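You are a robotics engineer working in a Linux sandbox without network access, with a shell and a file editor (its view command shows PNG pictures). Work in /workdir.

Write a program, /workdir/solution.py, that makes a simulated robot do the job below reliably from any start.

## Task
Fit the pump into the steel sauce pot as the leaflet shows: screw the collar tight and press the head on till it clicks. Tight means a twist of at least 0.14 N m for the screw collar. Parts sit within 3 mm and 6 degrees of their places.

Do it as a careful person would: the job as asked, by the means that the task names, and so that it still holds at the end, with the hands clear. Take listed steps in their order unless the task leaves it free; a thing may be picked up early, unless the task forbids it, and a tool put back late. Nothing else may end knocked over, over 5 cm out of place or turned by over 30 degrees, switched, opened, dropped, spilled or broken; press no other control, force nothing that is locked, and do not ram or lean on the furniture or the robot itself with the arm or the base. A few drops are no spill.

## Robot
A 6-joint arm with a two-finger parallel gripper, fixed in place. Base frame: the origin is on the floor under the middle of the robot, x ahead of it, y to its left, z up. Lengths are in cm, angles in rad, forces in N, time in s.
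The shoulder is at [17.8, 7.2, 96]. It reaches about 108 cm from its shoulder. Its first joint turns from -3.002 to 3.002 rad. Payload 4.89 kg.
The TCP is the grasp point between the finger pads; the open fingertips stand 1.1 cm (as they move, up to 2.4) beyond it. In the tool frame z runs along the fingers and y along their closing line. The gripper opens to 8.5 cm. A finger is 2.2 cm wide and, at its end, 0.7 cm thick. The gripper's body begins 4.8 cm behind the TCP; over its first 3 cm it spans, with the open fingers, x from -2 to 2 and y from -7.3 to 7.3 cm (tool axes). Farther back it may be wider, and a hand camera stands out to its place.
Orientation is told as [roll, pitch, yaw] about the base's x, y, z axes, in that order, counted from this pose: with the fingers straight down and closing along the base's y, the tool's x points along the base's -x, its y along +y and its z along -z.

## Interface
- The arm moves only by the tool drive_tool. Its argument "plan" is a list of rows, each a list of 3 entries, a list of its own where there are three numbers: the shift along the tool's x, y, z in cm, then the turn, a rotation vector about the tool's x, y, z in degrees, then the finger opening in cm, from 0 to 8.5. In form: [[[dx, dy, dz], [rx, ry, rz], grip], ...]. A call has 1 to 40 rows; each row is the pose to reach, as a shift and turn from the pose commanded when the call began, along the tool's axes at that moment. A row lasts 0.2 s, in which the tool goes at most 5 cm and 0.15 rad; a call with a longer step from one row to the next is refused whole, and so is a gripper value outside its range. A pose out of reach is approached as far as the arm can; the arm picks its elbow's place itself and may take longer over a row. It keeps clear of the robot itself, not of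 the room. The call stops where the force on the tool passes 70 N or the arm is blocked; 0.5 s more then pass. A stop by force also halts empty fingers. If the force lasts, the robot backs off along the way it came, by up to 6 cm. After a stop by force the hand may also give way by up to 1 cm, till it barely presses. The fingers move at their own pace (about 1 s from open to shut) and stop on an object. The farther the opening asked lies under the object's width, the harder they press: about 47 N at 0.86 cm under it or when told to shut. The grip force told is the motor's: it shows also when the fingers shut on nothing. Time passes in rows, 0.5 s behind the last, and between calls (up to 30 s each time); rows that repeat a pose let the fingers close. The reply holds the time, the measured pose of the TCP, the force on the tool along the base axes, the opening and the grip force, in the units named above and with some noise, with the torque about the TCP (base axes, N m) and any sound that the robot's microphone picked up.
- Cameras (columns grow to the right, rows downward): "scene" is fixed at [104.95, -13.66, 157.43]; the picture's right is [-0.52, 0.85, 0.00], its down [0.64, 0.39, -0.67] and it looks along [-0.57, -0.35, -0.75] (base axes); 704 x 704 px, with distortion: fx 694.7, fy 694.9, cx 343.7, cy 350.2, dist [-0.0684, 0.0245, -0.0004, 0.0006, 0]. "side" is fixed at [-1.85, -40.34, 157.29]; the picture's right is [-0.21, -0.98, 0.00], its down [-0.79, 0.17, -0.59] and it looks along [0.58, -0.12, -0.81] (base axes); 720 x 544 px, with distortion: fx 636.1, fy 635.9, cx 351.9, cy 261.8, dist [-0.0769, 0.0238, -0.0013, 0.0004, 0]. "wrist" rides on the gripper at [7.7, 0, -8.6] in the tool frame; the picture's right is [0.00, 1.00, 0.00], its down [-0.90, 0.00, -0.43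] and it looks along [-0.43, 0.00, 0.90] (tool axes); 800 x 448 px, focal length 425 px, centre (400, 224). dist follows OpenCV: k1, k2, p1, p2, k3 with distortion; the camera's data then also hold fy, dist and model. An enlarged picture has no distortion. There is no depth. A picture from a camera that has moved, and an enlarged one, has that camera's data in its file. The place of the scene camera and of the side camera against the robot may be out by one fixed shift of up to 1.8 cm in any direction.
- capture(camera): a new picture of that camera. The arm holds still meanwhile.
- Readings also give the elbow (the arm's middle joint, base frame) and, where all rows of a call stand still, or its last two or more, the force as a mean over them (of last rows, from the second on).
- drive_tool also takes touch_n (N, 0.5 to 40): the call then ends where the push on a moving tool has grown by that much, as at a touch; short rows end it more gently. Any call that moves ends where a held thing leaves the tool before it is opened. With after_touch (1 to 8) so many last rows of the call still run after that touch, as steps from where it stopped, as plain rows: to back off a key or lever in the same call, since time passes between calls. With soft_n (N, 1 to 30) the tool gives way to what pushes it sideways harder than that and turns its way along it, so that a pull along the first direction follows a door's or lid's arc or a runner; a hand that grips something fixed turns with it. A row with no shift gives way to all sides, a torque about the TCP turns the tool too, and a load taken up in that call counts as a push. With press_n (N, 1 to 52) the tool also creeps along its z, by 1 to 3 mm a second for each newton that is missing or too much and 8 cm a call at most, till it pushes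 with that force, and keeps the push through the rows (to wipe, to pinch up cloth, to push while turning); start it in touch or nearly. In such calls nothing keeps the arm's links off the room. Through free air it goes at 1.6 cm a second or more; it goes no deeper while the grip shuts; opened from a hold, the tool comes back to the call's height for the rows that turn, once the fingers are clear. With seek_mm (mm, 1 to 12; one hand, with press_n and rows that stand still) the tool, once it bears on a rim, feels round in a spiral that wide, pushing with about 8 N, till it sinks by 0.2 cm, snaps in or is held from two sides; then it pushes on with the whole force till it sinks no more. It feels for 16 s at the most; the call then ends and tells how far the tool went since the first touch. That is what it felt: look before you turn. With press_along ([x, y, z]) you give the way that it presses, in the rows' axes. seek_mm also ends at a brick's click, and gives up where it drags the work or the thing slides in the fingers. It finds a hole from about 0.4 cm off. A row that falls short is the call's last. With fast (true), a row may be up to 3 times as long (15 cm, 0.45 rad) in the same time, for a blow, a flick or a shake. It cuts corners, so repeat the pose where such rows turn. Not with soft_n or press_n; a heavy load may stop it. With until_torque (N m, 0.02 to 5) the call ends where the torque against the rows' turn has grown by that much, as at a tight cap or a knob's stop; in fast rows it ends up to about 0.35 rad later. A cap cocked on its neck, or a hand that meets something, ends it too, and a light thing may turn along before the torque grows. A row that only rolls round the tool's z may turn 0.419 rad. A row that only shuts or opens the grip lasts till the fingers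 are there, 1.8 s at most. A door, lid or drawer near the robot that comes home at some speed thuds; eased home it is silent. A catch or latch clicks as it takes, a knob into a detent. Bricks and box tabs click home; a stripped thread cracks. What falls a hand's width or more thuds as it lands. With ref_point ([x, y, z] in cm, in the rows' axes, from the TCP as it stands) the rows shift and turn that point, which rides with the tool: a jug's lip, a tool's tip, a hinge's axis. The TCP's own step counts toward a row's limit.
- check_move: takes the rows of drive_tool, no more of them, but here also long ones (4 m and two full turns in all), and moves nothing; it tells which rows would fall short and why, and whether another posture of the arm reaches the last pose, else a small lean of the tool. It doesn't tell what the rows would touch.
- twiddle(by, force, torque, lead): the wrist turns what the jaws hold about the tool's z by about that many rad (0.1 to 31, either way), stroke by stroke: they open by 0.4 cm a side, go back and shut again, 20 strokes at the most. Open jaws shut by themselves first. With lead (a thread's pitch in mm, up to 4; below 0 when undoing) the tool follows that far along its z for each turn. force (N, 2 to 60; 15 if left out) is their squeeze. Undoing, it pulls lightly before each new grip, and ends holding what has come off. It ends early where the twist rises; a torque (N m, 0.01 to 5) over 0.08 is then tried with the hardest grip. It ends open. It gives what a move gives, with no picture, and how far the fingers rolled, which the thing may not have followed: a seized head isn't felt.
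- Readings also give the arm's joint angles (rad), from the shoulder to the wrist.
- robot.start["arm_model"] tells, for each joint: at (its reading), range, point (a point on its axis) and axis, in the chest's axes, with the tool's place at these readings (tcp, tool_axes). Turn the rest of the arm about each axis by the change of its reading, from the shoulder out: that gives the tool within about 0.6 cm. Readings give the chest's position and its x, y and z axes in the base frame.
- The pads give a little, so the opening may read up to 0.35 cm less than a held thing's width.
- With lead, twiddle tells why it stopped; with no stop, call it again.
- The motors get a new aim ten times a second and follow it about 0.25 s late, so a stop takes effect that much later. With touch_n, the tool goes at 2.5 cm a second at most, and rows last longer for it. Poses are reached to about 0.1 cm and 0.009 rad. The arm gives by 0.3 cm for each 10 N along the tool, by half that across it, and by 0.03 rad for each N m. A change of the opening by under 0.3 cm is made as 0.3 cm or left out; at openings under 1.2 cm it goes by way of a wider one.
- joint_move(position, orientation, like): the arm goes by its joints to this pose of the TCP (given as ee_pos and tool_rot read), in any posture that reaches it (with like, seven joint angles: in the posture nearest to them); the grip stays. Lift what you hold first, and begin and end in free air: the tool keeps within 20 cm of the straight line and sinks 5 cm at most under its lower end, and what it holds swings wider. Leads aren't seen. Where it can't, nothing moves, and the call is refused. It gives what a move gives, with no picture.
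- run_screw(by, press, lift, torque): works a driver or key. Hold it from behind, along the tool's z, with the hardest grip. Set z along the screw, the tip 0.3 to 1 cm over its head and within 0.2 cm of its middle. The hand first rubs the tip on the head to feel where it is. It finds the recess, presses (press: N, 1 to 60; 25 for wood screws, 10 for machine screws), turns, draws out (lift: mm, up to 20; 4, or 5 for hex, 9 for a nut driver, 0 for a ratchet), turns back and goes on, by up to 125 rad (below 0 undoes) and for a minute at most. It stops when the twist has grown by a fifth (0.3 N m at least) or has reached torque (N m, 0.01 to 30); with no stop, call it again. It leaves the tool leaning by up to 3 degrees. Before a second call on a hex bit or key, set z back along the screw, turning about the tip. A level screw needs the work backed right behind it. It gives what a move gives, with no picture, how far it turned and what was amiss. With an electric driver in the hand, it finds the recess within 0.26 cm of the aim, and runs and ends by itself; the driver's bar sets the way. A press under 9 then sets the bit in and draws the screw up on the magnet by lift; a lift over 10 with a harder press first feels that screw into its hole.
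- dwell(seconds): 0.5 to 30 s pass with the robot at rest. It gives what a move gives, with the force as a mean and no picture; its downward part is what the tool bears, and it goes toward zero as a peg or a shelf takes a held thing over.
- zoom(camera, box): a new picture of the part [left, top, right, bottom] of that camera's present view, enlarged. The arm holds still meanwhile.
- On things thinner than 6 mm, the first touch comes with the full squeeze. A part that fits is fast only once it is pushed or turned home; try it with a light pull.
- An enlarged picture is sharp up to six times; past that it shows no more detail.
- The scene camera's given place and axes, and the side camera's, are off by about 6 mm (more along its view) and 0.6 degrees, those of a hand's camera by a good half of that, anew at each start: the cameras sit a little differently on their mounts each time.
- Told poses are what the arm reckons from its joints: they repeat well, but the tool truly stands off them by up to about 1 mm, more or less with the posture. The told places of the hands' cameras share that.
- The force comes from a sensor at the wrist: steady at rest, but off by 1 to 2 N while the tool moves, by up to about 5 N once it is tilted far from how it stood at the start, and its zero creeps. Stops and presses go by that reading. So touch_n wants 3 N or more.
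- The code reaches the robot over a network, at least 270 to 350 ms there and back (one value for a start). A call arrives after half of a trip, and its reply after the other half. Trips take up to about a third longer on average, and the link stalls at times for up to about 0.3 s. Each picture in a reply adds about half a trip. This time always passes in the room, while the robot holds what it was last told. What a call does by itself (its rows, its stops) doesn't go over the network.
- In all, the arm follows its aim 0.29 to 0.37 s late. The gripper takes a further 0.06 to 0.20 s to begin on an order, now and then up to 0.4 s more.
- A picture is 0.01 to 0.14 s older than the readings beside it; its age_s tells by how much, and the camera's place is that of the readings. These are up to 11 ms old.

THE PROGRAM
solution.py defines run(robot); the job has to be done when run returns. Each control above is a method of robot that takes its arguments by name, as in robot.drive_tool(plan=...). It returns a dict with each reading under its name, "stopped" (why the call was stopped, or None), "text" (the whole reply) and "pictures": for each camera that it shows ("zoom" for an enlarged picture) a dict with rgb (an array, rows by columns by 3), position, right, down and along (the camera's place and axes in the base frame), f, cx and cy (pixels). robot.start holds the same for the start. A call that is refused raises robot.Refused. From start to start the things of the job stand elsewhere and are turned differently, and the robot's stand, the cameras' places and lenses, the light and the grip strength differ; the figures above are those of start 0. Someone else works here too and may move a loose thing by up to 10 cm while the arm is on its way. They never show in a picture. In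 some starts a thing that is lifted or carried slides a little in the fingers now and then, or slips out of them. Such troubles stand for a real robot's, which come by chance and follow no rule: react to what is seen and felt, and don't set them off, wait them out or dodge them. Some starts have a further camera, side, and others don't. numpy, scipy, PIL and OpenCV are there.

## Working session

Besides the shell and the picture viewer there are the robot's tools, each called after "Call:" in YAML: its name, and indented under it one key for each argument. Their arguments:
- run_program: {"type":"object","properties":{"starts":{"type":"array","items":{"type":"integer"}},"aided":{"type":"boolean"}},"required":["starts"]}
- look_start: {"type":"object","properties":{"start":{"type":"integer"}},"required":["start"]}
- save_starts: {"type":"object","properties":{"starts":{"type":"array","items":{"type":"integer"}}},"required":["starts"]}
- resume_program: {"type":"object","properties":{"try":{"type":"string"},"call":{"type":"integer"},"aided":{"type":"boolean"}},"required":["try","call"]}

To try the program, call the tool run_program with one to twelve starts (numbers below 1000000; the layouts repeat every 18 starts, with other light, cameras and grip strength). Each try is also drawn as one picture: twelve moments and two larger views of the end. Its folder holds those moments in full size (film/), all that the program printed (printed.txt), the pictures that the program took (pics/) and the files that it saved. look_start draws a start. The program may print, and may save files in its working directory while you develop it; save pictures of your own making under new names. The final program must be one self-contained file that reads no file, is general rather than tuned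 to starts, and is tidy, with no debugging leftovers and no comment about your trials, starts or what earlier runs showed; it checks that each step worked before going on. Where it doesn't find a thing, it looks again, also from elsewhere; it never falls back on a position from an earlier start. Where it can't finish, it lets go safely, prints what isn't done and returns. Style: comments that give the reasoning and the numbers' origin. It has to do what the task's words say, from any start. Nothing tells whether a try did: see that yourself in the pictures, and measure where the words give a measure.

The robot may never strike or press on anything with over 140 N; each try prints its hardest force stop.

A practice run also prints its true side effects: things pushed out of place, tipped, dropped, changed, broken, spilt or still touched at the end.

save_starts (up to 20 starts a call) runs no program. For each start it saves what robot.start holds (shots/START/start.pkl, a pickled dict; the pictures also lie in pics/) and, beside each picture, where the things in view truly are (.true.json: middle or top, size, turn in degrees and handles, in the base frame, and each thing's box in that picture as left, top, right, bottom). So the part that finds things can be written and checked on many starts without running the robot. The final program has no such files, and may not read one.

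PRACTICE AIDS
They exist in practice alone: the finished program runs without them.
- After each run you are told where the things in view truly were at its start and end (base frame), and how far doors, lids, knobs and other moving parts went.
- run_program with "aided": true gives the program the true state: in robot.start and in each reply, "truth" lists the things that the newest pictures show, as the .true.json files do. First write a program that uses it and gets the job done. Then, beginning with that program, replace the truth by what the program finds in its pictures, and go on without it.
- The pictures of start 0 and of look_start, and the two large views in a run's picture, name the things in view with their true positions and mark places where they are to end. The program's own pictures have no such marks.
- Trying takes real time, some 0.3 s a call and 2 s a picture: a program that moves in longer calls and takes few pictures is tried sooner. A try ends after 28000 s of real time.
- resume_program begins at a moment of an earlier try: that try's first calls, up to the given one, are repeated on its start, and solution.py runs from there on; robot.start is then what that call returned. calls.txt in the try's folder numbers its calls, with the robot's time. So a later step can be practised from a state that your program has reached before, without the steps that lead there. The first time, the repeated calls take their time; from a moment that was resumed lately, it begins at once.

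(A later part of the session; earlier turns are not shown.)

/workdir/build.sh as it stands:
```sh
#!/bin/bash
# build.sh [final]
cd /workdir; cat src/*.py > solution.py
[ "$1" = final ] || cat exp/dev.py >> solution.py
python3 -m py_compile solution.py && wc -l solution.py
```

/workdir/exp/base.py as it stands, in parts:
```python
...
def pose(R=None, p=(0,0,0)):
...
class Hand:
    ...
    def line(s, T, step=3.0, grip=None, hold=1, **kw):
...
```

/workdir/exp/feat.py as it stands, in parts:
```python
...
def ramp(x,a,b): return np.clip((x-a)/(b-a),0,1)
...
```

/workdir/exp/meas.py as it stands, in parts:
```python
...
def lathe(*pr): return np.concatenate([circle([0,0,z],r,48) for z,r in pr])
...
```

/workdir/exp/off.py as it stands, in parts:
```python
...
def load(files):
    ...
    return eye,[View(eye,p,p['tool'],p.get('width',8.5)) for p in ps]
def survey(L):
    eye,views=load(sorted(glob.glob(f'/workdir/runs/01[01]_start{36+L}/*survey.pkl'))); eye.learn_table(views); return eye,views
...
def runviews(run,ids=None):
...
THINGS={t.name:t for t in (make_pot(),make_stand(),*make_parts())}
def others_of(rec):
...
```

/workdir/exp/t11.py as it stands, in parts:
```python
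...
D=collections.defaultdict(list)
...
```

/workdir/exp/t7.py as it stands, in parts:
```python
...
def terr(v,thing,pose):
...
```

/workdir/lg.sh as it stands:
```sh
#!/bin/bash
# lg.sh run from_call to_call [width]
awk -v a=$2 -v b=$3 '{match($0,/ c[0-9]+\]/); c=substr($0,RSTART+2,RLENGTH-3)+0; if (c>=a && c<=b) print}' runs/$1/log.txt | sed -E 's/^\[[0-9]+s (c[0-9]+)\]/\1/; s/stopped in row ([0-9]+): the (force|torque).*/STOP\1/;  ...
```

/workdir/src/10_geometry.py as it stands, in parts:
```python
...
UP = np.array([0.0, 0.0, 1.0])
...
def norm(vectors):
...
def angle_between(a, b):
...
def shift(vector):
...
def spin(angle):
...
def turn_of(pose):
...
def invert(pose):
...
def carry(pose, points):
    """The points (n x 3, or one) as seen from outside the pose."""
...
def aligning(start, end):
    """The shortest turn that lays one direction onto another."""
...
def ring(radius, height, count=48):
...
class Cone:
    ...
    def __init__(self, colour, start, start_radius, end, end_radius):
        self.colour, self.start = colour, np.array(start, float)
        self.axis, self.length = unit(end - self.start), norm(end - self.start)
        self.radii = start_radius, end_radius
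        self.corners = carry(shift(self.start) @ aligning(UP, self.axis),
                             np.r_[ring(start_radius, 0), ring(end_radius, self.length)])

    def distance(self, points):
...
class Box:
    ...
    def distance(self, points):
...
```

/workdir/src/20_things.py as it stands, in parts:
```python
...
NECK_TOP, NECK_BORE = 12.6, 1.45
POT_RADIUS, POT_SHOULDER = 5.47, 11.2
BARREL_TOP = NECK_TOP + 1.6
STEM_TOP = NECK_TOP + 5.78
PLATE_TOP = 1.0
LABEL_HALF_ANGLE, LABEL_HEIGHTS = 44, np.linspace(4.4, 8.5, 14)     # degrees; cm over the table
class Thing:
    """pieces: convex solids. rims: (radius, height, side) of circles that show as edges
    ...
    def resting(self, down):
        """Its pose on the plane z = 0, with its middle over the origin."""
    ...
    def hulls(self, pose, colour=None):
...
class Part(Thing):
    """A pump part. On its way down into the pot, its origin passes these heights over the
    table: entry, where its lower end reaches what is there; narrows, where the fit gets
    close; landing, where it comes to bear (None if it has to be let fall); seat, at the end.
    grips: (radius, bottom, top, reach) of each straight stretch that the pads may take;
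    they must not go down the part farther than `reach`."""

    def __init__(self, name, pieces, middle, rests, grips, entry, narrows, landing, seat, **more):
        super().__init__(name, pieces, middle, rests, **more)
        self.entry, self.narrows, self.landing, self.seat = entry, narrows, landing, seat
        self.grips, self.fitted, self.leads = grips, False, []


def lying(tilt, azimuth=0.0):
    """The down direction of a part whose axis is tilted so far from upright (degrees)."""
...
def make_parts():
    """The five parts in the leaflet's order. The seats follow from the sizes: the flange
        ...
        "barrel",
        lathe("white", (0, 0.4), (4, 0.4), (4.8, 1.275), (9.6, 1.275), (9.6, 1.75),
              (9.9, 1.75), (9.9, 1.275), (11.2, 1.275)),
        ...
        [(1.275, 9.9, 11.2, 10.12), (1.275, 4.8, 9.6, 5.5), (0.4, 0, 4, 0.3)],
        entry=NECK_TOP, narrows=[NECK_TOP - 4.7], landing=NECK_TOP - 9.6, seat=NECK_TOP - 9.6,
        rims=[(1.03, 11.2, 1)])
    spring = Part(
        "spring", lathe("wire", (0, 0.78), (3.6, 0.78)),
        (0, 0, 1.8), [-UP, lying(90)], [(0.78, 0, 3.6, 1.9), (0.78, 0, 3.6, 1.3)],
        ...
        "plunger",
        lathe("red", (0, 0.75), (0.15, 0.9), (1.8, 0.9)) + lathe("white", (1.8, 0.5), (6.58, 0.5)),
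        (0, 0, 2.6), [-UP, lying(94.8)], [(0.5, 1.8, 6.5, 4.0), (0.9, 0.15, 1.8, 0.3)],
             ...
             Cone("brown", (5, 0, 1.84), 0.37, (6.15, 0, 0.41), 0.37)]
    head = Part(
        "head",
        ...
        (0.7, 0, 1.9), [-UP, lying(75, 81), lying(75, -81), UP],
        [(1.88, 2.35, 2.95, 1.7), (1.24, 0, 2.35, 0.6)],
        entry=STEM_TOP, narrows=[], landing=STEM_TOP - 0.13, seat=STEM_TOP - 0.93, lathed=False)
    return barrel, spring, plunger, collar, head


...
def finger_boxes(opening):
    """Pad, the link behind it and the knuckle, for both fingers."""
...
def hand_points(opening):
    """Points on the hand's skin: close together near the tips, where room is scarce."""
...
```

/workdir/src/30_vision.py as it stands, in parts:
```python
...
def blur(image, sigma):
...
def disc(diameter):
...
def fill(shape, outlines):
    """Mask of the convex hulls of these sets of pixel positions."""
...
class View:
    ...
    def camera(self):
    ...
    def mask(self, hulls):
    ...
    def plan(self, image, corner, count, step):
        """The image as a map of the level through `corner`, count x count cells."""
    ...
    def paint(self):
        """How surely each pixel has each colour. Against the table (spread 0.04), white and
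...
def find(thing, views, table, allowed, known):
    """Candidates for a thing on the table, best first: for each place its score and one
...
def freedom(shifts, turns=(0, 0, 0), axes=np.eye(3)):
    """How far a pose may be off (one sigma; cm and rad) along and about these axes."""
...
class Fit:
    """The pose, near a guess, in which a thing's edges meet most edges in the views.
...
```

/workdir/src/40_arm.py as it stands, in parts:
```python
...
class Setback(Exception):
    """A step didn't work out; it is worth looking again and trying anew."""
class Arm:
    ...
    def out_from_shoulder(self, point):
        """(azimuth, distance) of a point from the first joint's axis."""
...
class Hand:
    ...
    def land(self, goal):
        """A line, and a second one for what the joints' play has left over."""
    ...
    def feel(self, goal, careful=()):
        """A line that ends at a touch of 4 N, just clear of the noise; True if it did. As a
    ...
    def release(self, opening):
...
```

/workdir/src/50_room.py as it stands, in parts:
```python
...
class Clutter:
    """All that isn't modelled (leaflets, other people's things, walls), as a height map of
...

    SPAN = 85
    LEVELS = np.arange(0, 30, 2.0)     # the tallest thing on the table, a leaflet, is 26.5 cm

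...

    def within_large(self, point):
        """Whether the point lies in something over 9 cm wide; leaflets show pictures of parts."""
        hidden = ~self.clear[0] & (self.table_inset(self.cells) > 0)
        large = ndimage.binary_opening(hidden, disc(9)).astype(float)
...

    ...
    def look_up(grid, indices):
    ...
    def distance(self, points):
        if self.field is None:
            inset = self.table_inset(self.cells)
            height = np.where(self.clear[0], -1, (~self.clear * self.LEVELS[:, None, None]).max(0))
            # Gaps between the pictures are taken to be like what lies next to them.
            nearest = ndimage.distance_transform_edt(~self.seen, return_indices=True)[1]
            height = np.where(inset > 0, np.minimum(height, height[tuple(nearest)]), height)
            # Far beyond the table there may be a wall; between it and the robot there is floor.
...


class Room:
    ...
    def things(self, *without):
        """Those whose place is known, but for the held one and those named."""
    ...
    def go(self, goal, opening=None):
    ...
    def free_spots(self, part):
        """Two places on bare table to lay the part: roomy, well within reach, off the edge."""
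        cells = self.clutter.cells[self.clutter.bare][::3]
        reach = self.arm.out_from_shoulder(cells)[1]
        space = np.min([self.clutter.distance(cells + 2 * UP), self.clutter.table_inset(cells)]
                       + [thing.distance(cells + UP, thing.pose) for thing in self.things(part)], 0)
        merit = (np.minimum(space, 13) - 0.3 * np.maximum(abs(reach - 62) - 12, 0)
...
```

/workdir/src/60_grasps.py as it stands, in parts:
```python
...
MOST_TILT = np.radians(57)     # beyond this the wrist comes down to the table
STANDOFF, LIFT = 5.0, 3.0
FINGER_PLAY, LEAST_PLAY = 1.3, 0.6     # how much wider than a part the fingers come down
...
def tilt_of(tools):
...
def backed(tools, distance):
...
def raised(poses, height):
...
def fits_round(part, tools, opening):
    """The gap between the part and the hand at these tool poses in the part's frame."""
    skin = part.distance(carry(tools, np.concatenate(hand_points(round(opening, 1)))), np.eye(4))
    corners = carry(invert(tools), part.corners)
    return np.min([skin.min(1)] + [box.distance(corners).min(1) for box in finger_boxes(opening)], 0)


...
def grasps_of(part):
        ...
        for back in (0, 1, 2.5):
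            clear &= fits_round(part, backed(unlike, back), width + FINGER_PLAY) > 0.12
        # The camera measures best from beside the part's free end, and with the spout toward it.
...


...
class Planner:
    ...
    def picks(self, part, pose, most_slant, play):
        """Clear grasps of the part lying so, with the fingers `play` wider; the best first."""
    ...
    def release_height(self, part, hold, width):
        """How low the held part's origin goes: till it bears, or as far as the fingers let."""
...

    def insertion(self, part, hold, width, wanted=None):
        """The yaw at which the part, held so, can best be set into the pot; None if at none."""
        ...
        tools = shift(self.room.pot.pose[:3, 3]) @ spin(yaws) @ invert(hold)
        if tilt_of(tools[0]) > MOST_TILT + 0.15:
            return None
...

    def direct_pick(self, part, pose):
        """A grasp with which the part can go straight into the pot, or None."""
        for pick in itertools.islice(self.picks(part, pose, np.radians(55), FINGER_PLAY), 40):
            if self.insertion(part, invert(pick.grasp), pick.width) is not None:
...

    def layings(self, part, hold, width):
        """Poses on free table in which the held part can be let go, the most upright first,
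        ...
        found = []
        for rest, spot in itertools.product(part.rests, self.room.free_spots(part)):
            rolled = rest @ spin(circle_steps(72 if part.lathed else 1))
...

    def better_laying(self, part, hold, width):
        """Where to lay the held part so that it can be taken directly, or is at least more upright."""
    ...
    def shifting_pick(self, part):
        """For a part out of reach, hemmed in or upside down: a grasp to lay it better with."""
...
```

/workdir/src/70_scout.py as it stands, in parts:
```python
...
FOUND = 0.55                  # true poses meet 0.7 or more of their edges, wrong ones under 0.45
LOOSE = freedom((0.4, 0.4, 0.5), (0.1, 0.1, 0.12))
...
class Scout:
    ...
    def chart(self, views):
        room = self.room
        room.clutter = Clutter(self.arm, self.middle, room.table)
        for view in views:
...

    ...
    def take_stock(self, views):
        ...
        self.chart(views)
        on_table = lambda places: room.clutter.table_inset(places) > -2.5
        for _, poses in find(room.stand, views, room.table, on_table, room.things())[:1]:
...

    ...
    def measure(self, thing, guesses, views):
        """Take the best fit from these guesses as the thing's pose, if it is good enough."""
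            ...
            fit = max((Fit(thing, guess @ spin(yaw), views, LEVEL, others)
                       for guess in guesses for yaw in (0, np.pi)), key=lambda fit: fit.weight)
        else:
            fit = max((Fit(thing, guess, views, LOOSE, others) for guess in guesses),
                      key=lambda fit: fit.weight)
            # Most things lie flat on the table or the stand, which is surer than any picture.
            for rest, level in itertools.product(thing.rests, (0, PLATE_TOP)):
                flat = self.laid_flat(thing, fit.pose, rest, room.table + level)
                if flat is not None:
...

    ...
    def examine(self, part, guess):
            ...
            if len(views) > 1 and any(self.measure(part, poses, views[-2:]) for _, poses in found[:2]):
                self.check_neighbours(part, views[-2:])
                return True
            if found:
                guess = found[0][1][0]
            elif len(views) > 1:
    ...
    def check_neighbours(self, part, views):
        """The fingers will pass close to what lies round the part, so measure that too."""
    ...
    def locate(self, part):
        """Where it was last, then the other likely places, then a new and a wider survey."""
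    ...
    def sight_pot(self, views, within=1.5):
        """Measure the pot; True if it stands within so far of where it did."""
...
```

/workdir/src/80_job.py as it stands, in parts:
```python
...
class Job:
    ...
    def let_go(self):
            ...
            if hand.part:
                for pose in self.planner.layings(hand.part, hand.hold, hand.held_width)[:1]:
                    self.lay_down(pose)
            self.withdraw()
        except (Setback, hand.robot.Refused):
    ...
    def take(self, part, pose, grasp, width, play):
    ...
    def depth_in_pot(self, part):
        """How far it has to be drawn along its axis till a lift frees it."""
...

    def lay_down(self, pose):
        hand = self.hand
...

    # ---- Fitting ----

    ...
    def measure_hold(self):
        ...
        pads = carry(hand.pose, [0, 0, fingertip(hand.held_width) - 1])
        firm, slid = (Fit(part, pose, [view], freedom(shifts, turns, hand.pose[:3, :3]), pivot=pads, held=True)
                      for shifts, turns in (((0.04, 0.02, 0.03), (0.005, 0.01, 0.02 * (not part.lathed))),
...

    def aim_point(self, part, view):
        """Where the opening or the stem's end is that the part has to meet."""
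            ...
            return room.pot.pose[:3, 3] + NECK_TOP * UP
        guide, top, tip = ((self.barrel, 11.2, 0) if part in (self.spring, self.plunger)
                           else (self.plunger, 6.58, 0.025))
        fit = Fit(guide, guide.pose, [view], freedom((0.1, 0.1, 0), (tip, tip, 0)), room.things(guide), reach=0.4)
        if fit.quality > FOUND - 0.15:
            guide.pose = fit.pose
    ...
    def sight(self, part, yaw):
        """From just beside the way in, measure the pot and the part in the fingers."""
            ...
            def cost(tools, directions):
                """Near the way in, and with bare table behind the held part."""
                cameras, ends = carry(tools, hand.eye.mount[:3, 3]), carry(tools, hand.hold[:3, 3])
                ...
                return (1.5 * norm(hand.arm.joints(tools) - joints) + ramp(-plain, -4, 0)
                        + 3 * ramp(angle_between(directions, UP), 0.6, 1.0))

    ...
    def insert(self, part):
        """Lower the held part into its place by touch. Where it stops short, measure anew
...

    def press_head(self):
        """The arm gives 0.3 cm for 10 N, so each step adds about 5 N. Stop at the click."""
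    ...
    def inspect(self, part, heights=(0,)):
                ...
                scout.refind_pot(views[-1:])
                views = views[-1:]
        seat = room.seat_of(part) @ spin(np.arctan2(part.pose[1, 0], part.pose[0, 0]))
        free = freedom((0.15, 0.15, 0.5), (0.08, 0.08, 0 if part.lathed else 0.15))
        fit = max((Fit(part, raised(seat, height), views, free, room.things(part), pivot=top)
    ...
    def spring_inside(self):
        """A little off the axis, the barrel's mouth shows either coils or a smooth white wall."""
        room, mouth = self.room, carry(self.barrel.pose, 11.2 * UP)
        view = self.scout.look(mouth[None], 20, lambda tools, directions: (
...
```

```bash
cd /workdir && ./lg.sh 018_start1 27 75 170 | grep -v -E "fit (stand)|find|direct_pick" | head -50
```

```text
c27 fit barrel v[12, 13] q0.85 w187 <[78.59 -51.07 74.91] tilt84.3 yaw-16> moved [-0.11 -0.14 0.14] E [0.03 0.02 0.16] tilt 84 
c27 fit barrel v[12, 13] q0.68 w97 <[78.63 -51.1 74.78] tilt84.4 yaw-17> moved [0.05 -0.03 0.] E [0.07 -0.01 0.02] tilt 84 
c27 = True cpu1
c27 > shifting_pick barrel
c27 = (<[17.28 -66.67 74.78] tilt84.4 yaw-60>,<[1.35 0.49 12.42] tilt126.0 yaw20>,2.55,1.30) cpu0
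c27 = (<[78.59 -51.07 74.91] tilt84.3 yaw-146>,<[2.09 0. 7.2] tilt90.0 yaw0>,2.55,1.30) cpu1
c27 > take barrel <[78.59 -51.07 74.91] tilt84.3 yaw-146> <[2.09 0. 7.2] tilt90.0 yaw0> 2.55 1.30
c29 fit barrel v[14] q0.89 w102 <[78.57 -51.08 74.91] tilt84.3 yaw-146> moved [-0.02 -0.02 0.] E [0.01 0.01 0.16] tilt 84 
c32 drive 12 {'touch_n': 4.0} [84.32, -47.25, 77.76] F [-0.2, -0.4, 0.8] Mz 0.01 w 3.84 q7 -1.3 
c34 = (<[17.28 -66.67 74.78] tilt84.4 yaw-60>,<[1.35 0.49 12.42] tilt126.0 yaw20>,2.55,1.30) cpu0
c34 > lay_down <[17.28 -66.67 74.78] tilt84.4 yaw-60>
c37 drive 14 {'touch_n': 4.0} [13.81, -60.69, 77.72] F [0.4, -0.1, 1.8] Mz 0.0 w 2.43 q7 2.548 STOP12
c39 > examine barrel <[17.28 -66.68 74.89] tilt84.6 yaw-60>
c43 fit barrel v[15, 16] q0.88 w202 <[17.28 -66.62 74.81] tilt84.6 yaw90> moved [0.01 0.12 0.02] E [-0.02 -0. 0.04] tilt 84 
c43 fit barrel v[15, 16] q0.87 w195 <[17.27 -66.62 74.77] tilt84.4 yaw91> moved [-0. 0. 0.] E [-0.02 0. 0.02] tilt 84 
c43 = True cpu1
c43 = (<[17.27 -66.62 74.77] tilt84.4 yaw-60>,<[1.35 0.49 12.42] tilt126.0 yaw20>,2.55,1.30) cpu1
c43 > take barrel <[17.27 -66.62 74.77] tilt84.4 yaw-60> <[1.35 0.49 12.42] tilt126.0 yaw20> 2.55 1.30
c45 fit barrel v[17] q0.83 w110 <[17.26 -66.63 74.77] tilt84.4 yaw-60> moved [-0.03 -0.01 0.] E [-0.04 -0.01 0.02] tilt 84 
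c47 drive 12 {'touch_n': 4.0} [11.52, -55.82, 77.34] F [-1.6, 1.1, -1.8] Mz 0.14 w 3.91 q7 2.325 
c49 > insert barrel
c49 > sight barrel 0.87
c51 fit pot v[18] q0.73 w245 <[52.77 -40.61 73.97] tilt0.0 yaw0> moved [-0.01 -0.03 0.] E [-0.03 -0.01 -0.03] tilt 0 
c52 fit barrel v[19] q0.87 w111 <[63.2 -41.13 86.71] tilt43.7 yaw46> moved [-0.01 -0.08 -0.08] E [0.01 -0.08 -0.04] tilt 44 
c52 fit barrel v[19] q0.98 w144 <[63.27 -41. 86.77] tilt45.7 yaw46> moved [-0.02 -0.17 -0.18] E [0.02 -0.13 -0.12] tilt 44 
c52 = [52.77 -40.61 86.57] cpu1
c56 drive 38 {'touch_n': 4.0} [53.33, -38.88, 91.8] F [-2.9, 1.1, -3.2] Mz 0.39 w 2.51 q7 1.161 STOP25
c57 > sight barrel 0.87
c59 fit pot v[20] q0.73 w247 <[52.75 -40.61 73.97] tilt0.0 yaw0> moved [-0.02 -0. 0.] E [-0.05 -0.01 -0.03] tilt 0 
c60 fit barrel v[21] q0.89 w117 <[63.16 -41.08 86.42] tilt44.9 yaw46> moved [-0.01 -0.09 -0.09] E [0.04 -0.08 -0.11] tilt 42 
c60 fit barrel v[21] q0.94 w133 <[63.15 -41.13 86.38] tilt45.4 yaw46> moved [-0.04 -0.19 -0.18] E [0.02 -0.17 -0.19] tilt 42 
c60 = [52.75 -40.61 86.57] cpu0
c64 drive 38 {'touch_n': 4.0} [53.38, -38.95, 90.37] F [-4.3, -0.5, -3.9] Mz 0.34 w 2.47 q7 1.162 STOP28
c65 > sight barrel 0.87
c67 fit pot v[22] q0.69 w200 <[52.76 -40.62 73.97] tilt0.0 yaw0> moved [0.01 -0.01 0.] E [-0.04 -0.02 -0.03] tilt 0 
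c68 fit barrel v[23] q0.88 w114 <[63.3 -41.28 86.52] tilt44.9 yaw47> moved [0.03 -0.09 -0.03] E [0.05 -0.11 -0.12] tilt 42 
c68 fit barrel v[23] q0.92 w128 <[63.32 -41.28 86.52] tilt45.7 yaw47> moved [0.01 -0.16 -0.09] E [0.04 -0.17 -0.17] tilt 42 
c68 = [52.76 -40.62 86.57] cpu0
c72 drive 37 {'touch_n': 4.0} [53.45, -38.78, 92.16] F [-4.1, -0.9, -3.4] Mz 0.37 w 2.47 q7 1.173 STOP24
c73 > sight barrel 0.87
c75 fit pot v[24] q0.71 w218 <[52.75 -40.61 73.97] tilt0.0 yaw0> moved [-0.02 0.01 0.] E [-0.05 -0.01 -0.03] tilt 0 
```

```bash
cd /workdir && cat exp/t11.py exp/t7.py
```

```text
from off import *
import collections
D=collections.defaultdict(list)
for run in sorted(os.listdir('/workdir/runs')):
    if run[:3] not in('015','018'): continue
    st=pickle.load(open(f'/workdir/runs/{run}/state.pkl','rb')); recs={}
    for r in st['fits']:
        if r['held']: recs.setdefault(r['name'],r)
    eye,V,st=runviews(run,[r['views'][0] for r in recs.values()])
    for name,r in recs.items(): D[name].append((run,r,V[r['views'][0]]))
def test(label,th,name):
    rows=[]
    for run,r,v in D[name]:
        ax=v.tool[:3,:3]
        f0=Fit(th,r['guess'],[v],freedom((.03,.02,.03),(.004,.004,0),ax),held=True,pivot=r['pivot'])
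        f=Fit(th,r['guess'],[v],freedom((.35,.02,.35),(0.01,.14,0),ax),held=True,pivot=r['pivot'])
        rows.append([*(ax.T@(f.pose-r['guess'])[:3,3]),np.degrees(ax.T@turn_of(f.pose@invert(r['guess'])))[1],f0.quality,f.quality-f0.quality])
    r=np.array(rows); print(label,np.median(r,0),1.5*np.median(abs(r-np.median(r,0)),0))
if __name__=='__main__':
  for rr,a,b in ((.78,0,3.6),(.76,0.05,3.55),(.74,0.05,3.55),(.74,0.1,3.5),(.76,0.1,3.5)):
    test(f'spring {rr} {a} {b}',Thing('spring',lathe('wire',(a,rr),(b,rr)),(0,0,1.8),[],fuzz=.08),'spring')
  for rp,rs,L in ((.9,.5,6.58),(.89,.49,6.58),(.9,.5,6.52),(.89,.495,6.54)):
    test(f'plunger {rp} {rs} {L}',Thing('plunger',lathe("red", (0, 0.75), (0.15, rp), (1.8, rp)) + lathe("white", (1.8, rs), (L, rs)),(0,0,2.6),[]),'plunger')
  out=[overlay(v,THINGS[n],r['guess'],(),500,True) for n in('plunger','collar','barrel') for run,r,v in D[n][6:8]]
  mont(out,3,'/workdir/view/a.png',1500)
from off import *
def terr(v,thing,pose):
    mid=(thing.corners.max(0)+thing.corners.min(0))/2
    for t in v.truth or []:
        if thing.name in t['name']: return carry(pose,mid)-t['centre'],t['tilt']
    return np.full(3,np.nan),0
if __name__=='__main__':
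  import off
  obs=Fit.observe
  for run in ('015_start8','015_start0','015_start9','015_start5','015_start13','015_start4'):
    eye,V,st=runviews(run,range(1,45)); th=THINGS['spring']
    for r in [r for r in st['fits'] if r['name']=='spring' and max(r['views'])<45][:12]:
        s=f"{run[4:]} {r['views']} n{r['free'].shape[1]}"
        for fuzz in (0,0.06,0.08):
            Fit.observe=lambda self,span,tol: obs(self,span,max(tol,fuzz))
            f=Fit(th,r['guess'],[V[n] for n in r['views']],r['free'],others_of(r),pivot=r['pivot'],held=r['held'])
            e,t=terr(V[r['views'][-1]],th,f.pose); s+=f" | q{f.quality:.2f} e{norm(e):.2f} t{np.degrees(angle_between(f.pose[:3,2],UP))-t:.1f}"
        print(s)
```

```bash
cd /workdir && cat > exp/t14.py <<'E'
from t11 import *
from t7 import terr
def test2(label,th,name,fr=((.35,.02,.35),(0.01,.14,0))):
    rows=[]
    for run,r,v in D[name]:
        ax=v.tool[:3,:3]
        f0=Fit(th,r['guess'],[v],freedom((.03,.02,.03),(.004,.004,0),ax),held=True,pivot=r['pivot'])
        f=Fit(th,r['guess'],[v],freedom(*fr,ax),held=True,pivot=r['pivot'])
        e0,t=terr(v,THINGS[name],r['guess']); e,t=terr(v,THINGS[name],f.pose)
        if np.isfinite(e0).all(): rows.append([*(ax.T@e0),*(ax.T@e),np.degrees(ax.T@turn_of(f.pose@invert(r['guess'])))[1],f0.quality,f.quality-f0.quality])
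    r=np.array(rows); print(label,len(r),np.median(r,0),1.5*np.median(abs(r-np.median(r,0)),0))
if __name__=='__main__':
  for n in ('barrel','spring','plunger','collar','head'): test2(n,THINGS[n],n)
  for rt,rb,rf,c0 in ((.4,1.26,1.75,4),(.39,1.25,1.73,4),(.4,1.25,1.75,4),(.4,1.26,1.73,4),(.4,1.26,1.73,4.06)):
    test2(f'barrel {rt} {rb} {rf} {c0}',Thing('barrel',lathe("white", (0, rt), (c0, rt), (c0+.8, rb), (9.6, rb), (9.6, rf),(9.9, rf), (9.9, rb), (11.2, rb)),(0,0,6.5),[],[(1.03,11.2,1)]),'barrel')
E
cd exp && python t14.py
```

```text
barrel 17 [ 0.01 -0.01 -0.07 -0.04  0.01  0.01  0.94  0.91  0.03] [0.07 0.05 0.12 0.03 0.05 0.07 0.73 0.05 0.03]
spring 16 [ 0.01 -0.02  0.02 -0.07 -0.02  0.07 -3.37  0.86  0.06] [0.07 0.05 0.07 0.06 0.05 0.14 1.61 0.1  0.05]
plunger 16 [-0.03  0.01 -0.02 -0.1  -0.    0.15 -0.35  0.94  0.04] [0.07 0.04 0.04 0.07 0.05 0.07 0.39 0.03 0.02]
collar 16 [-0.08  0.01  0.08 -0.07  0.01  0.03  0.42  0.92  0.03] [0.1  0.04 0.08 0.06 0.04 0.08 0.72 0.04 0.04]
head 13 [-0.07 -0.04  0.01 -0.03 -0.04 -0.1   1.59  0.88  0.03] [0.05 0.04 0.09 0.05 0.06 0.08 1.44 0.03 0.02]
barrel 0.4 1.26 1.75 4 17 [ 0.01 -0.01 -0.07 -0.03  0.01 -0.01  0.51  0.92  0.02] [0.07 0.05 0.12 0.03 0.05 0.06 1.23 0.04 0.02]
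barrel 0.39 1.25 1.73 4 17 [ 0.01 -0.01 -0.07 -0.01  0.01 -0.05  0.34  0.91  0.02] [0.07 0.05 0.12 0.03 0.05 0.06 1.36 0.02 0.02]
barrel 0.4 1.25 1.75 4 17 [ 0.01 -0.01 -0.07 -0.01  0.01 -0.04  0.4   0.91  0.02] [0.07 0.05 0.12 0.04 0.05 0.07 1.07 0.04 0.02]
barrel 0.4 1.26 1.73 4 17 [ 0.01 -0.01 -0.07 -0.02  0.01 -0.02  0.37  0.92  0.02] [0.07 0.05 0.12 0.04 0.05 0.06 1.23 0.04 0.02]
barrel 0.4 1.26 1.73 4.06 17 [ 0.01 -0.01 -0.07  0.02  0.01 -0.09  0.75  0.92  0.03] [0.07 0.05 0.12 0.04 0.05 0.07 1.05 0.04 0.02]
```

```bash
cd /workdir && cp -r src src_018 && python - <<'E'
import sys; sys.path.insert(0,'exp'); from ed import *
# --- geometry / things
sub('10','''        self.corners = carry(shift(self.start) @ aligning(UP, self.axis),
                             np.r_[ring(start_radius, 0), ring(end_radius, self.length)])
''','''        self.corners = self.rings(2, 48)

    def rings(self, count, points_each):
        profile = zip(np.linspace(*self.radii, count), np.linspace(0, self.length, count))
        return carry(shift(self.start) @ aligning(UP, self.axis),
                     np.concatenate([ring(*each, points_each) for each in profile]))

    def skin(self, spacing):
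        """Points on the mantle, in rings at most `spacing` apart."""
        return self.rings(int(self.length / spacing) + 2, 16)
''')
sub('20','''BARREL_TOP = NECK_TOP + 1.6
STEM_TOP = NECK_TOP + 5.78
''','''BARREL_LENGTH, BARREL_TOP = 11.2, NECK_TOP + 1.6
PLUNGER_LENGTH, STEM_TOP = 6.55, NECK_TOP + 5.78
''')
sub('20','''    they must not go down the part farther than `reach`."""

    def __init__(self, name, pieces, middle, rests, grips, entry, narrows, landing, seat, **more):
        super().__init__(name, pieces, middle, rests, **more)
        self.entry, self.narrows, self.landing, self.seat = entry, narrows, landing, seat
        self.grips, self.fitted, self.leads = grips, False, []
''','''    they must not go down the part farther than `reach`. most_lean: how far the hand may
    lean (degrees) while it fits the part. perches: ways to set it down, told like the rests,
    from which it settles by itself. leads: poses in which the last survey may have seen it."""

    def __init__(self, name, pieces, middle, rests, grips, entry, narrows, landing, seat,
                 most_lean=55, perches=(), **more):
        super().__init__(name, pieces, middle, rests, **more)
        self.entry, self.narrows, self.landing, self.seat = entry, narrows, landing, seat
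        self.grips, self.most_lean = grips, np.radians(most_lean)
        self.perches = [self.resting(down) for down in perches]
        self.skin = np.concatenate([piece.skin(0.5) for piece in pieces])
        self.fitted, self.leads = False, []
''')
cut('20','''        lathe("white", (0, 0.4), (4, 0.4)''','''        entry=NECK_TOP, narrows''','''        lathe("white", (0, 0.4), (4, 0.4), (4.8, 1.26), (9.6, 1.26), (9.6, 1.74),
              (9.9, 1.74), (9.9, 1.26), (BARREL_LENGTH, 1.26)),
        (0, 0, 6.5), [lying(84.4)],
        [(1.26, 9.9, BARREL_LENGTH, 10.12), (1.26, 4.8, 9.6, 5.5), (0.4, 0, 4, 0.3)],
''')
sub('20','rims=[(1.03, 11.2, 1)]','rims=[(1.03, BARREL_LENGTH, 1)]')
sub('20','lathe("wire", (0, 0.78), (3.6, 0.78))','lathe("wire", (0.06, 0.76), (3.54, 0.76))')
sub('20','''        lathe("red", (0, 0.75), (0.15, 0.9), (1.8, 0.9)) + lathe("white", (1.8, 0.5), (6.58, 0.5)),''','''        lathe("red", (0, 0.75), (0.15, 0.89), (1.8, 0.89))
        + lathe("white", (1.8, 0.495), (PLUNGER_LENGTH, 0.495)),''')
sub('20','''    head = Part(''','''    # The head is pressed on, which wants an upright hand. The shallow grips, one on each side
    # of the spout, are for standing it up again when it lies on its side or on its cap.
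    head = Part(''')
sub('20','''        [(1.88, 2.35, 2.95, 1.7), (1.24, 0, 2.35, 0.6)],
        entry=STEM_TOP, narrows=[], landing=STEM_TOP - 0.13, seat=STEM_TOP - 0.93, lathed=False)''','''        [(1.88, 2.35, 2.95, 1.0), (1.88, 2.35, 2.95, 1.75), (1.24, 0, 1.5, 0.1)],
        entry=STEM_TOP, narrows=[], landing=STEM_TOP - 0.13, seat=STEM_TOP - 0.93,
        most_lean=13, perches=[lying(90, 90), lying(90, -90)], lathed=False)''')
sub('80','(self.barrel, 11.2, 0)','(self.barrel, BARREL_LENGTH, 0)'); sub('80','(self.plunger, 6.58, 0.025)','(self.plunger, PLUNGER_LENGTH, 0.025)'); sub('80','11.2 * UP','BARREL_LENGTH * UP',0)
# --- grasps
sub('60','''    skin = part.distance(carry(tools, np.concatenate(hand_points(round(opening, 1)))), np.eye(4))
    corners = carry(invert(tools), part.corners)
    return np.min([skin.min(1)] + [box.distance(corners).min(1) for box in finger_boxes(opening)], 0)''','''    hand = carry(tools, np.concatenate(hand_points(round(opening, 1))))
    skin = carry(invert(tools), part.skin)
    gaps = [part.distance(hand, np.eye(4))] + [box.distance(skin) for box in finger_boxes(opening)]
    return np.concatenate(gaps, 1).min(1)''')
sub('60','width + FINGER_PLAY) > 0.12','width + FINGER_PLAY) > 0.05')
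sub('60','if tilt_of(tools[0]) > MOST_TILT + 0.15:','if tilt_of(tools[0]) > part.most_lean + 0.15:')
sub('60','self.picks(part, pose, np.radians(55), FINGER_PLAY)','self.picks(part, pose, part.most_lean, FINGER_PLAY)')
sub('60','itertools.product(part.rests, self.room.free_spots(part))','itertools.product(part.rests + part.perches, self.room.free_spots(part))')
# --- clutter
cut('50','    SPAN = 85','    def within_large','''    SPAN = 120                         # round the shoulder: all that the hand can get to
    LEVELS = np.arange(0, 30, 2.0)     # the tallest thing on the table, a leaflet, is 26.5 cm

    def __init__(self, arm, table):
        self.arm, self.corner = arm, np.r_[arm.shoulder[:2] - self.SPAN, table]
        self.count = 2 * self.SPAN
        rows, columns = np.mgrid[:self.count, :self.count]
        self.cells = self.corner + np.stack([columns, rows, 0 * rows], -1)
        self.clear = np.zeros((len(self.LEVELS), self.count, self.count), bool)
        self.bare, self.doubted, self.seen = np.zeros((3, self.count, self.count), bool)
        self.field = self.inset = None

    def carve(self, view, known):
        def on_map(mask, level=0):
            return view.plan(mask.astype(np.uint8), self.corner + level * UP, self.count, 1) > 0

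        table = ((blur(view.paint["table"], 1.5) > 0.5) & view.free).astype(np.uint8)
        _, labels, sizes, _ = cv2.connectedComponentsWithStats(table)
        table *= sizes[labels, cv2.CC_STAT_AREA] > 3000      # not the leaflet's blue boxes
        modelled = view.mask([hull for thing in known for hull in thing.hulls(thing.pose)])
        empty = np.maximum(table, cv2.dilate(modelled, disc(21))) * view.free
        empty = cv2.erode(cv2.morphologyEx(empty, cv2.MORPH_CLOSE, disc(7)), disc(5))
        well_inside = cv2.erode(view.free.astype(np.uint8), disc(25), borderValue=0)
        self.bare |= on_map(table)
        self.doubted |= on_map(well_inside > empty)
        self.seen |= on_map(well_inside)
        for clear, level in zip(self.clear, self.LEVELS):
            if self.corner[2] + level < view.camera[2, 3] - 3:
                clear |= on_map(empty, level)
        self.field = self.inset = None

    def doubt(self, point):
        """No table was felt there."""
        self.doubted |= norm((self.cells - point)[..., :2]) < 8
        self.inset = None

    @staticmethod
    def inset_of(mask):
        """How far each cell lies inside the convex hull of the mask, less its specks."""
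        cells = np.argwhere(ndimage.binary_opening(mask, iterations=2))[:, ::-1]
        hull = fill(mask.shape, [cells] if len(cells) else [])
        return ndimage.distance_transform_edt(hull) - ndimage.distance_transform_edt(1 - hull)

    def table_inset(self, points):
        """How far inside the table's edge the points lie. The floor in the table's shade can
        have its tone, but not from every side, so only cells count that no view doubts."""
        if self.inset is None:
            self.inset = self.inset_of(self.bare & ~self.doubted)
        return self.look_up(self.inset, (points - self.corner)[..., 1::-1])

''')
sub('50','hidden = ~self.clear[0] & (self.table_inset(self.cells) > 0)','hidden = ~self.clear[0] & self.seen & (self.inset_of(self.bare) > 0)')
sub('50','''            inset = self.table_inset(self.cells)
''','''            inset = self.inset_of(self.bare)
''')
sub('50','''            # Gaps between the pictures are taken to be like what lies next to them.
            nearest = ndimage.distance_transform_edt(~self.seen, return_indices=True)[1]
            height = np.where(inset > 0, np.minimum(height, height[tuple(nearest)]), height)''','''            # Narrow gaps between the pictures are taken to be like what lies next to them.
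            gap, nearest = ndimage.distance_transform_edt(~self.seen, return_indices=True)
            beside = np.minimum(height, height[tuple(nearest)])
            height = np.where((inset > 0) & (gap < 10), beside, height)''')
sub('50','''        cells = self.clutter.cells[self.clutter.bare][::3]
        reach = self.arm.out_from_shoulder(cells)[1]
        space = np.min([self.clutter.distance(cells + 2 * UP), self.clutter.table_inset(cells)]
''','''        clutter = self.clutter
        cells = clutter.cells[clutter.bare & ~clutter.doubted][::3]
        reach = self.arm.out_from_shoulder(cells)[1]
        space = np.min([clutter.distance(cells + 2 * UP), 0.8 * clutter.table_inset(cells)]
''')
sub('70','Clutter(self.arm, self.middle, room.table)','Clutter(self.arm, room.table)')
# --- leads
cut('70','''        on_table = lambda places''','''    def survey''','''        for _, poses in find(room.stand, views, room.table, self.on_table, room.things())[:1]:
            self.measure(room.stand, poses, views)
        self.chart(views)
        for part in loose:
            found = find(part, views, room.table, self.on_table, room.things(room.stand))
            leads = [(score - self.unlikeliness(carry(poses[0], part.middle)), poses[0])
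                     for score, poses in found]
            leads.sort(key=lambda lead: -lead[0])
            part.leads = [pose for score, pose in leads[:3] if score > 0.3]
            part.pose = part.leads[0] if leads and leads[0][0] > 0.55 else None
        self.chart(views)

    def on_table(self, places):
        return self.room.clutter.table_inset(places) > -3

    def unlikeliness(self, place):
        """Against a find in a leaflet's pictures, or far from the pot among other people's work."""
        away = norm((place - self.room.pot.centre)[:2])
        return 0.4 * self.room.clutter.within_large(place) + 0.6 * ramp(away, 40, 75)

''')
sub('70','''                self.check_neighbours(part, views[-2:])
''','''                self.check_neighbours(part, views[-2:])
                for view in views[-2:]:
                    self.room.clutter.carve(view, self.room.things())
''')
sub('70','''                      key=lambda fit: fit.weight)
            # Most things lie flat''','''                      key=lambda fit: fit.weight)
            # One end may be propped up on something, far from any rest.
            for _ in range(2):
                if FOUND - 0.15 < fit.quality < 0.8:
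                    fit = max(fit, Fit(thing, fit.pose, views, LOOSE, others, reach=1.3),
                              key=lambda fit: fit.weight)
            # Most things lie flat''')
E
cat > exp/t15.py <<'E'
from off import *
from t7 import terr
for run in sorted(os.listdir('/workdir/runs')):
    if run[:3] not in('015','018'): continue
    st=pickle.load(open(f'/workdir/runs/{run}/state.pkl','rb'))
    recs=[r for r in st['fits'] if r['free'].shape==LOOSE.shape and np.allclose(r['free'],LOOSE) and .4<r['q']<.8 and max(r['views'])<70 and r['name'] in('barrel','plunger','head')][:5]
    eye,V,st=runviews(run,[n for r in recs for n in r['views']])
    for r in recs:
        th=THINGS[r['name']]; vs=[V[n] for n in r['views']]; e,t=terr(vs[-1],th,r['pose']); s=f"{run[2:]} {r['name']} {r['views']} q{r['q']:.2f} e{norm(e):.2f} t{np.degrees(angle_between(r['pose'][:3,2],UP))-t:.0f}"; p=r['pose']
        for k in range(2):
            f=Fit(th,p,vs,LOOSE,others_of(r),reach=1.3); p=f.pose; e,t=terr(vs[-1],th,p); s+=f" | q{f.quality:.2f} e{norm(e):.2f} t{np.degrees(angle_between(p[:3,2],UP))-t:.0f}"
        if norm(e)<3 or f.quality>.5: print(s)
E
cd exp && python t15.py
```

```text
5_start0 head [57, 58] q0.49 e0.49 t166 | q0.49 e0.65 t165 | q0.49 e0.65 t165
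5_start13 head [51, 52] q0.41 e0.51 t88 | q0.41 e0.47 t95 | q0.41 e0.47 t94
5_start13 head [51, 52] q0.46 e0.79 t174 | q0.44 e1.00 t172 | q0.44 e0.99 t171
5_start4 barrel [12, 13] q0.79 e0.05 t0 | q0.73 e0.07 t0 | q0.74 e0.06 t0
5_start5 plunger [32, 33] q0.57 e1.28 t2 | q0.90 e0.06 t0 | q0.90 e0.06 t0
5_start5 plunger [33, 34] q0.59 e1.26 t3 | q0.72 e0.83 t1 | q0.71 e0.79 t1
5_start5 head [53, 54] q0.44 e1.10 t171 | q0.50 e1.10 t163 | q0.50 e1.18 t160
5_start5 head [53, 54] q0.47 e0.62 t103 | q0.49 e0.61 t111 | q0.50 e0.61 t117
5_start8 plunger [21, 22] q0.78 e0.10 t0 | q0.82 e0.10 t0 | q0.83 e0.10 t0
5_start8 plunger [29, 30] q0.74 e0.09 t1 | q0.79 e0.05 t0 | q0.79 e0.04 t0
5_start8 head [51, 52] q0.50 e0.44 t173 | q0.51 e0.44 t173 | q0.51 e0.44 t173
5_start9 head [58, 59] q0.45 e0.47 t72 | q0.43 e0.45 t76 | q0.40 e0.46 t82
5_start9 head [58, 59] q0.46 e0.69 t66 | q0.50 e0.48 t50 | q0.52 e0.42 t38
5_start9 head [58, 59] q0.45 e0.49 t178 | q0.45 e0.49 t178 | q0.45 e0.49 t178
8_start1 plunger [28, 29] q0.74 e0.09 t1 | q0.78 e0.08 t1 | q0.78 e0.08 t1
8_start1 plunger [36, 37] q0.70 e0.10 t1 | q0.75 e0.09 t1 | q0.75 e0.09 t1
8_start1 head [55, 56] q0.40 e0.57 t83 | q0.56 e0.53 t105 | q0.56 e0.53 t106
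8_start1 head [55, 56] q0.45 e0.72 t172 | q0.46 e0.53 t160 | q0.49 e0.50 t155
8_start10 barrel [12, 13] q0.60 e0.69 t-8 | q0.86 e0.08 t-0 | q0.88 e0.08 t-0
8_start11 plunger [32, 33] q0.72 e0.04 t1 | q0.73 e0.05 t1 | q0.73 e0.06 t1
8_start11 head [53, 54] q0.45 e0.77 t70 | q0.46 e0.80 t69 | q0.45 e0.82 t69
8_start11 head [53, 54] q0.43 e0.46 t175 | q0.44 e0.41 t165 | q0.44 e0.42 t165
8_start12 head [49, 50] q0.58 e0.61 t104 | q0.59 e0.61 t105 | q0.59 e0.61 t105
8_start13 head [52, 53] q0.46 e0.73 t160 | q0.46 e0.74 t161 | q0.46 e0.74 t160
8_start14 plunger [22, 23] q0.74 e0.14 t1 | q0.78 e0.13 t1 | q0.78 e0.13 t1
8_start14 plunger [30, 31] q0.74 e0.07 t1 | q0.80 e0.06 t1 | q0.80 e0.06 t1
8_start14 head [49, 50] q0.45 e0.71 t176 | q0.46 e0.72 t175 | q0.45 e0.70 t177
8_start14 head [49, 50] q0.43 e0.39 t58 | q0.50 e0.47 t46 | q0.52 e0.29 t33
8_start15 head [60, 61] q0.41 e0.57 t100 | q0.44 e0.61 t104 | q0.44 e0.61 t104
8_start15 head [60, 61] q0.42 e0.82 t171 | q0.44 e0.79 t165 | q0.50 e0.74 t155
8_start15 head [60, 61] q0.41 e0.48 t73 | q0.41 e0.48 t76 | q0.41 e0.48 t73
8_start2 head [49, 50] q0.41 e0.20 t85 | q0.39 e0.27 t84 | q0.39 e0.26 t84
8_start2 head [49, 50] q0.42 e0.42 t171 | q0.43 e0.41 t169 | q0.41 e0.41 t169
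8_start2 head [49, 50] q0.43 e0.33 t54 | q0.50 e0.40 t44 | q0.50 e0.39 t44
8_start3 head [55, 56] q0.72 e0.20 t2 | q0.72 e0.20 t2 | q0.72 e0.20 t2
8_start3 head [55, 56] q0.52 e0.30 t102 | q0.57 e0.75 t117 | q0.57 e0.77 t119
8_start3 head [55, 56] q0.47 e0.54 t175 | q0.48 e0.53 t174 | q0.47 e0.53 t174
8_start3 head [55, 56] q0.43 e0.91 t65 | q0.43 e0.75 t68 | q0.45 e0.61 t69
8_start4 barrel [12, 13] q0.78 e0.05 t1 | q0.74 e0.07 t0 | q0.75 e0.06 t1
8_start4 plunger [23, 24] q0.74 e0.07 t0 | q0.77 e0.05 t0 | q0.77 e0.04 t0
8_start4 plunger [31, 32] q0.67 e0.11 t1 | q0.72 e0.07 t0 | q0.72 e0.08 t0
8_start4 head [50, 51] q0.78 e0.05 t1 | q0.78 e0.05 t1 | q0.78 e0.05 t1
8_start4 head [50, 51] q0.40 e0.47 t91 | q0.45 e0.22 t103 | q0.50 e0.21 t120
8_start6 plunger [27, 28] q0.79 e0.06 t1 | q0.83 e0.03 t1 | q0.83 e0.03 t1
8_start6 head [46, 47] q0.80 e0.08 t2 | q0.80 e0.08 t2 | q0.80 e0.08 t2
8_start6 head [46, 47] q0.42 e0.59 t176 | q0.42 e0.60 t169 | q0.42 e0.60 t165
8_start6 head [55, 56] q0.71 e0.10 t-1 | q0.71 e0.10 t-1 | q0.71 e0.10 t-1
8_start6 head [59, 60] q0.70 e0.03 t-2 | q0.72 e0.02 t-2 | q0.71 e0.02 t-2
8_start7 plunger [30, 31] q0.73 e0.04 t0 | q0.81 e0.04 t0 | q0.81 e0.05 t0
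8_start7 head [52, 53] q0.44 e0.71 t169 | q0.45 e0.72 t164 | q0.45 e0.73 t164
8_start7 head [52, 53] q0.42 e0.39 t60 | q0.43 e0.39 t60 | q0.43 e0.39 t60
8_start7 head [61, 62] q0.50 e0.88 t-123 | q0.48 e0.75 t-125 | q0.53 e0.54 t-125
8_start7 head [61, 62] q0.48 e0.73 t-109 | q0.53 e0.47 t-119 | q0.53 e0.47 t-119
```

```bash
cd /workdir && python - <<'E'
import sys; sys.path.insert(0,'exp'); from ed import *
sub('70','''        else:
            fit = max((Fit(thing, guess, views, LOOSE, others) for guess in guesses),''','''        else:
            if room.stand in others and room.stand.distance(guesses[0][None, :3, 3], room.stand.pose) < 2:
                guesses = guesses + [raised(guess, PLATE_TOP) for guess in guesses]
            fit = max((Fit(thing, guess, views, LOOSE, others) for guess in guesses),''')
cut('80','    def lay_down','    # ---- Fitting','''    def lay_down(self):
        """Set the held part on free table, where it is best taken again. It is let go only
        once the table is felt under it."""
        hand, planner = self.hand, self.planner
        held = hand.part, hand.hold, hand.held_width
        for _ in range(3):
            better = planner.better_laying(*held)
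            for pose in planner.layings(*held)[:1] if better is None else [better]:
                tool = pose @ invert(hand.hold)
                self.room.go(raised(tool, LIFT))
                if hand.feel(raised(tool, -1.0), careful=[1.0, 0]):
                    hand.release(hand.held_width + FINGER_PLAY)
                    hand.line(backed(hand.pose, STANDOFF))
                    return
                hand.line(raised(tool, LIFT))
                self.room.clutter.doubt(carry(pose, hand.part.middle))
        raise Setback(f"there is no room to lay the {hand.part.name} down")

    def fetch(self, part):
        """Get the part into the hand in a way that lets it be fitted, by a second or third
        grip where it lies badly."""
        hand, planner = self.hand, self.planner
        for _ in range(5):
            if not hand.part:
                if part.pose is None or not self.depth_in_pot(part):
                    self.scout.locate(part)
                pick = planner.direct_pick(part, part.pose) or planner.shifting_pick(part)
                if pick is None:
                    raise Setback(f"there is no room to take the {part.name}")
                self.take(part, *pick)
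            if planner.insertion(part, hand.hold, hand.held_width) is not None:
                return
            self.lay_down()
        raise Setback(f"the {part.name} couldn't be taken the right way")

''')
sub('80','''                for pose in self.planner.layings(hand.part, hand.hold, hand.held_width)[:1]:
                    self.lay_down(pose)
''','''                self.lay_down()
''')
cut('80','''        firm, slid = (Fit''','    def aim_point','''        # Only the head, held by a thin rim, can also tip sideways.
        rim = 0.01 if part.lathed else 0.08
        firm, slid = (Fit(part, pose, [view], freedom(*free, hand.pose[:3, :3]), pivot=pads, held=True)
                      for free in (((0.03, 0.02, 0.03), (0.004, 0.004, rim / 4)),
                                   ((0.35, 0.02, 0.35), (rim, 0.14, rim))))
        fit = slid if slid.quality > firm.quality + 0.07 else firm
        if fit.quality > FOUND - 0.15:
            hand.hold = invert(hand.pose) @ fit.pose

''')
sub('80','''        fit = Fit(guide, guide.pose, [view], freedom((0.1, 0.1, 0), (tip, tip, 0)), room.things(guide), reach=0.4)
        if fit.quality > FOUND - 0.15:''','''        fit = Fit(guide, guide.pose, [view], freedom((0.07, 0.07, 0), (tip, tip, 0)),
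                  room.things(guide), reach=0.4)
        if fit.quality > FOUND:''')
sub('80','''                """Near the way in, and with bare table behind the held part."""''','''                """Near the way in, with the held part well over the table and bare table behind it."""''')
sub('80','''                        + 3 * ramp(angle_between(directions, UP), 0.6, 1.0))''','''                        + 2.5 * ramp(-room.clutter.table_inset(ends), -16, -4)
                        + 3 * ramp(angle_between(directions, UP), 0.6, 1.0))''')
cut('80','    def insert','    def press_head','''    def lower(self, part, yaw, aim, low):
        """Down the pot's axis till the part bears or is at `low`. True if it touched."""
        hand, room = self.hand, self.room

        def tool_at(height, over):
            return shift(np.r_[over[:2], room.table + height]) @ spin(yaw) @ invert(hand.hold)

        hover = tool_at(part.entry + 0.8, aim)
        room.go(raised(hover, 0.6))
        hand.land(hover)
        legs = [(low - (0 if part.landing is None else 1.2), aim)]
        if part is self.collar:
            # Its hole goes onto the stem first, and only then its skirt onto the neck.
            legs = [(part.narrows[0] - 0.7, aim), (low - 1.2, room.pot.pose[:3, 3])]
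        return any(hand.feel(tool_at(end, over), [height - end for height in part.narrows + [low]])
                   for end, over in legs)

    def insert(self, part):
        """Lower the held part into its place by touch. Where it stops short, measure anew, then
        try a millimetre either way along the camera's view, and then take a new grip."""
        hand, room, planner = self.hand, self.room, self.planner
        yaw = self.scout.label if part is self.head else None
        for tries, aside in enumerate((0, 0, 0.13, -0.13)):
            yaw = planner.insertion(part, hand.hold, hand.held_width, yaw)
            if yaw is not None:
                aim = self.sight(part, yaw)
                yaw = planner.insertion(part, hand.hold, hand.held_width, yaw)
            if yaw is None:
                raise Setback(f"the {part.name} has slid too far in the fingers")
            aim += aside * np.cross((spin(yaw) @ invert(hand.hold))[:3, 1], UP)
            low = planner.release_height(part, hand.hold, hand.held_width)
            touched = self.lower(part, yaw, aim, low)
            height = (hand.pose @ hand.hold)[2, 3] - room.table
            # If it keeps bearing at a slightly wrong height, it has slid unseen along its axis.
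            if touched == (part.landing is not None) and abs(height - low) < 0.4 + 0.15 * tries:
                if touched or self.scout.sight_pot([hand.view()], within=0.2):
                    return
            # Barrel and plunger slide home by themselves once their wide part is well inside.
            if touched and part in (self.barrel, self.plunger) and low < height < part.narrows[0] - 1.3:
                return
            hand.line(raised(hand.pose, part.entry + 1.4 - height), pace=1.5)
        self.lay_down()
        raise Setback(f"the {part.name} doesn't go in")

''')
sub('80','''                views = views[-1:]
        seat =''','''                views = views[-1:]
        scout.sight_pot(views, within=0.2)
        seat =''')
E
./build.sh && cd exp && time python t4.py
```

```text
2138 solution.py
L 0 pot r65 | barrel r102 top-58 S s90 t21 | sp D s0 t0 | pl D s0 t0 | co D s0 t0 | he D s0 t0 (13s)
L 1 pot r62 | barrel r91 top65 S s110 t27 | sp D s0 t0 | pl D s0 t0 | co D s0 t0 | he D s0 t0 (14s)
L 2 pot r60 | barrel r87 top-31 S s90 t6 | sp D s0 t0 | pl D s12 t12 | co D s0 t0 | he D s0 t0 (12s)
L 3 pot r74 | barrel r87 top69 D s54 t36 | sp D s25 t25 | pl D s0 t0 | co D s0 t0 | he D s0 t0 (12s)
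L 4 pot r62 | barrel r87 top165 D s54 t32 | spring r62 top127 D s36 t54 | pl D s0 t0 | co D s0 t0 | he D s0 t0 (11s)
L 5 pot r64 | barrel r79 top-2 S s70 t14 | sp D s12 t12 | pl D s12 t12 | co D s12 t12 | he D s0 t0 (11s)
L 6 pot r73 | barrel r68 top-108 D s54 t32 | sp D s0 t0 | pl D s0 t0 | co D s0 t0 | he D s0 t0 (12s)
L 7 pot r54 | barrel r64 top70 D s54 t30 | sp D s0 t0 | pl D s0 t0 | co D s0 t0 | he D s0 t0 (11s)
L 8 pot r63 | barrel r69 top-20 D s54 t30 | sp D s0 t0 | pl D s0 t0 | co D s0 t0 | he D s0 t0 (11s)
L 9 pot r57 | barrel r52 top-92 S s90 t6 | spring r68 top72 D s36 t54 | plunger r71 top-15 S s90 t5 | co D s0 t0 | he D s0 t0 (12s)
L10 pot r70 | barrel r94 top58 S s110 t23 | sp D s0 t0 | pl D s0 t0 | co D s0 t0 | he D s0 t0 (11s)
L11 pot r64 | barrel r89 top-83 S s90 t6 | sp D s0 t0 | pl D s12 t12 | co D s0 t0 | he D s0 t0 (11s)
L12 pot r50 | barrel r68 top154 S s70 t14 | sp D s0 t0 | pl D s12 t12 | co D s0 t0 | he D s0 t0 (11s)
L13 pot r79 | barrel r64 top-156 D s54 t32 | sp D s0 t0 | pl D s0 t0 | co D s0 t0 | he D s0 t0 (11s)
L14 pot r67 | barrel r87 top-17 S s90 t2 | sp D s0 t0 | pl D s0 t0 | co D s0 t0 | he D s0 t0 (11s)
L15 pot r50 | barrel r71 top168 S s70 t14 | sp D s0 t0 | pl D s0 t0 | co D s0 t0 | he D s0 t0 (11s)
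L16 pot r63 | barrel r91 top-61 S s90 t11 | sp D s0 t0 | pl D s0 t0 | co D s0 t0 | he D s12 t12 (12s)
L17 pot r69 | barrel r69 top50 D s54 t30 | sp D s0 t0 | pl D s0 t0 | co D s0 t0 | he D s12 t12 (12s)
real	4m24.022s
user	4m23.354s
sys	0m0.868s
```

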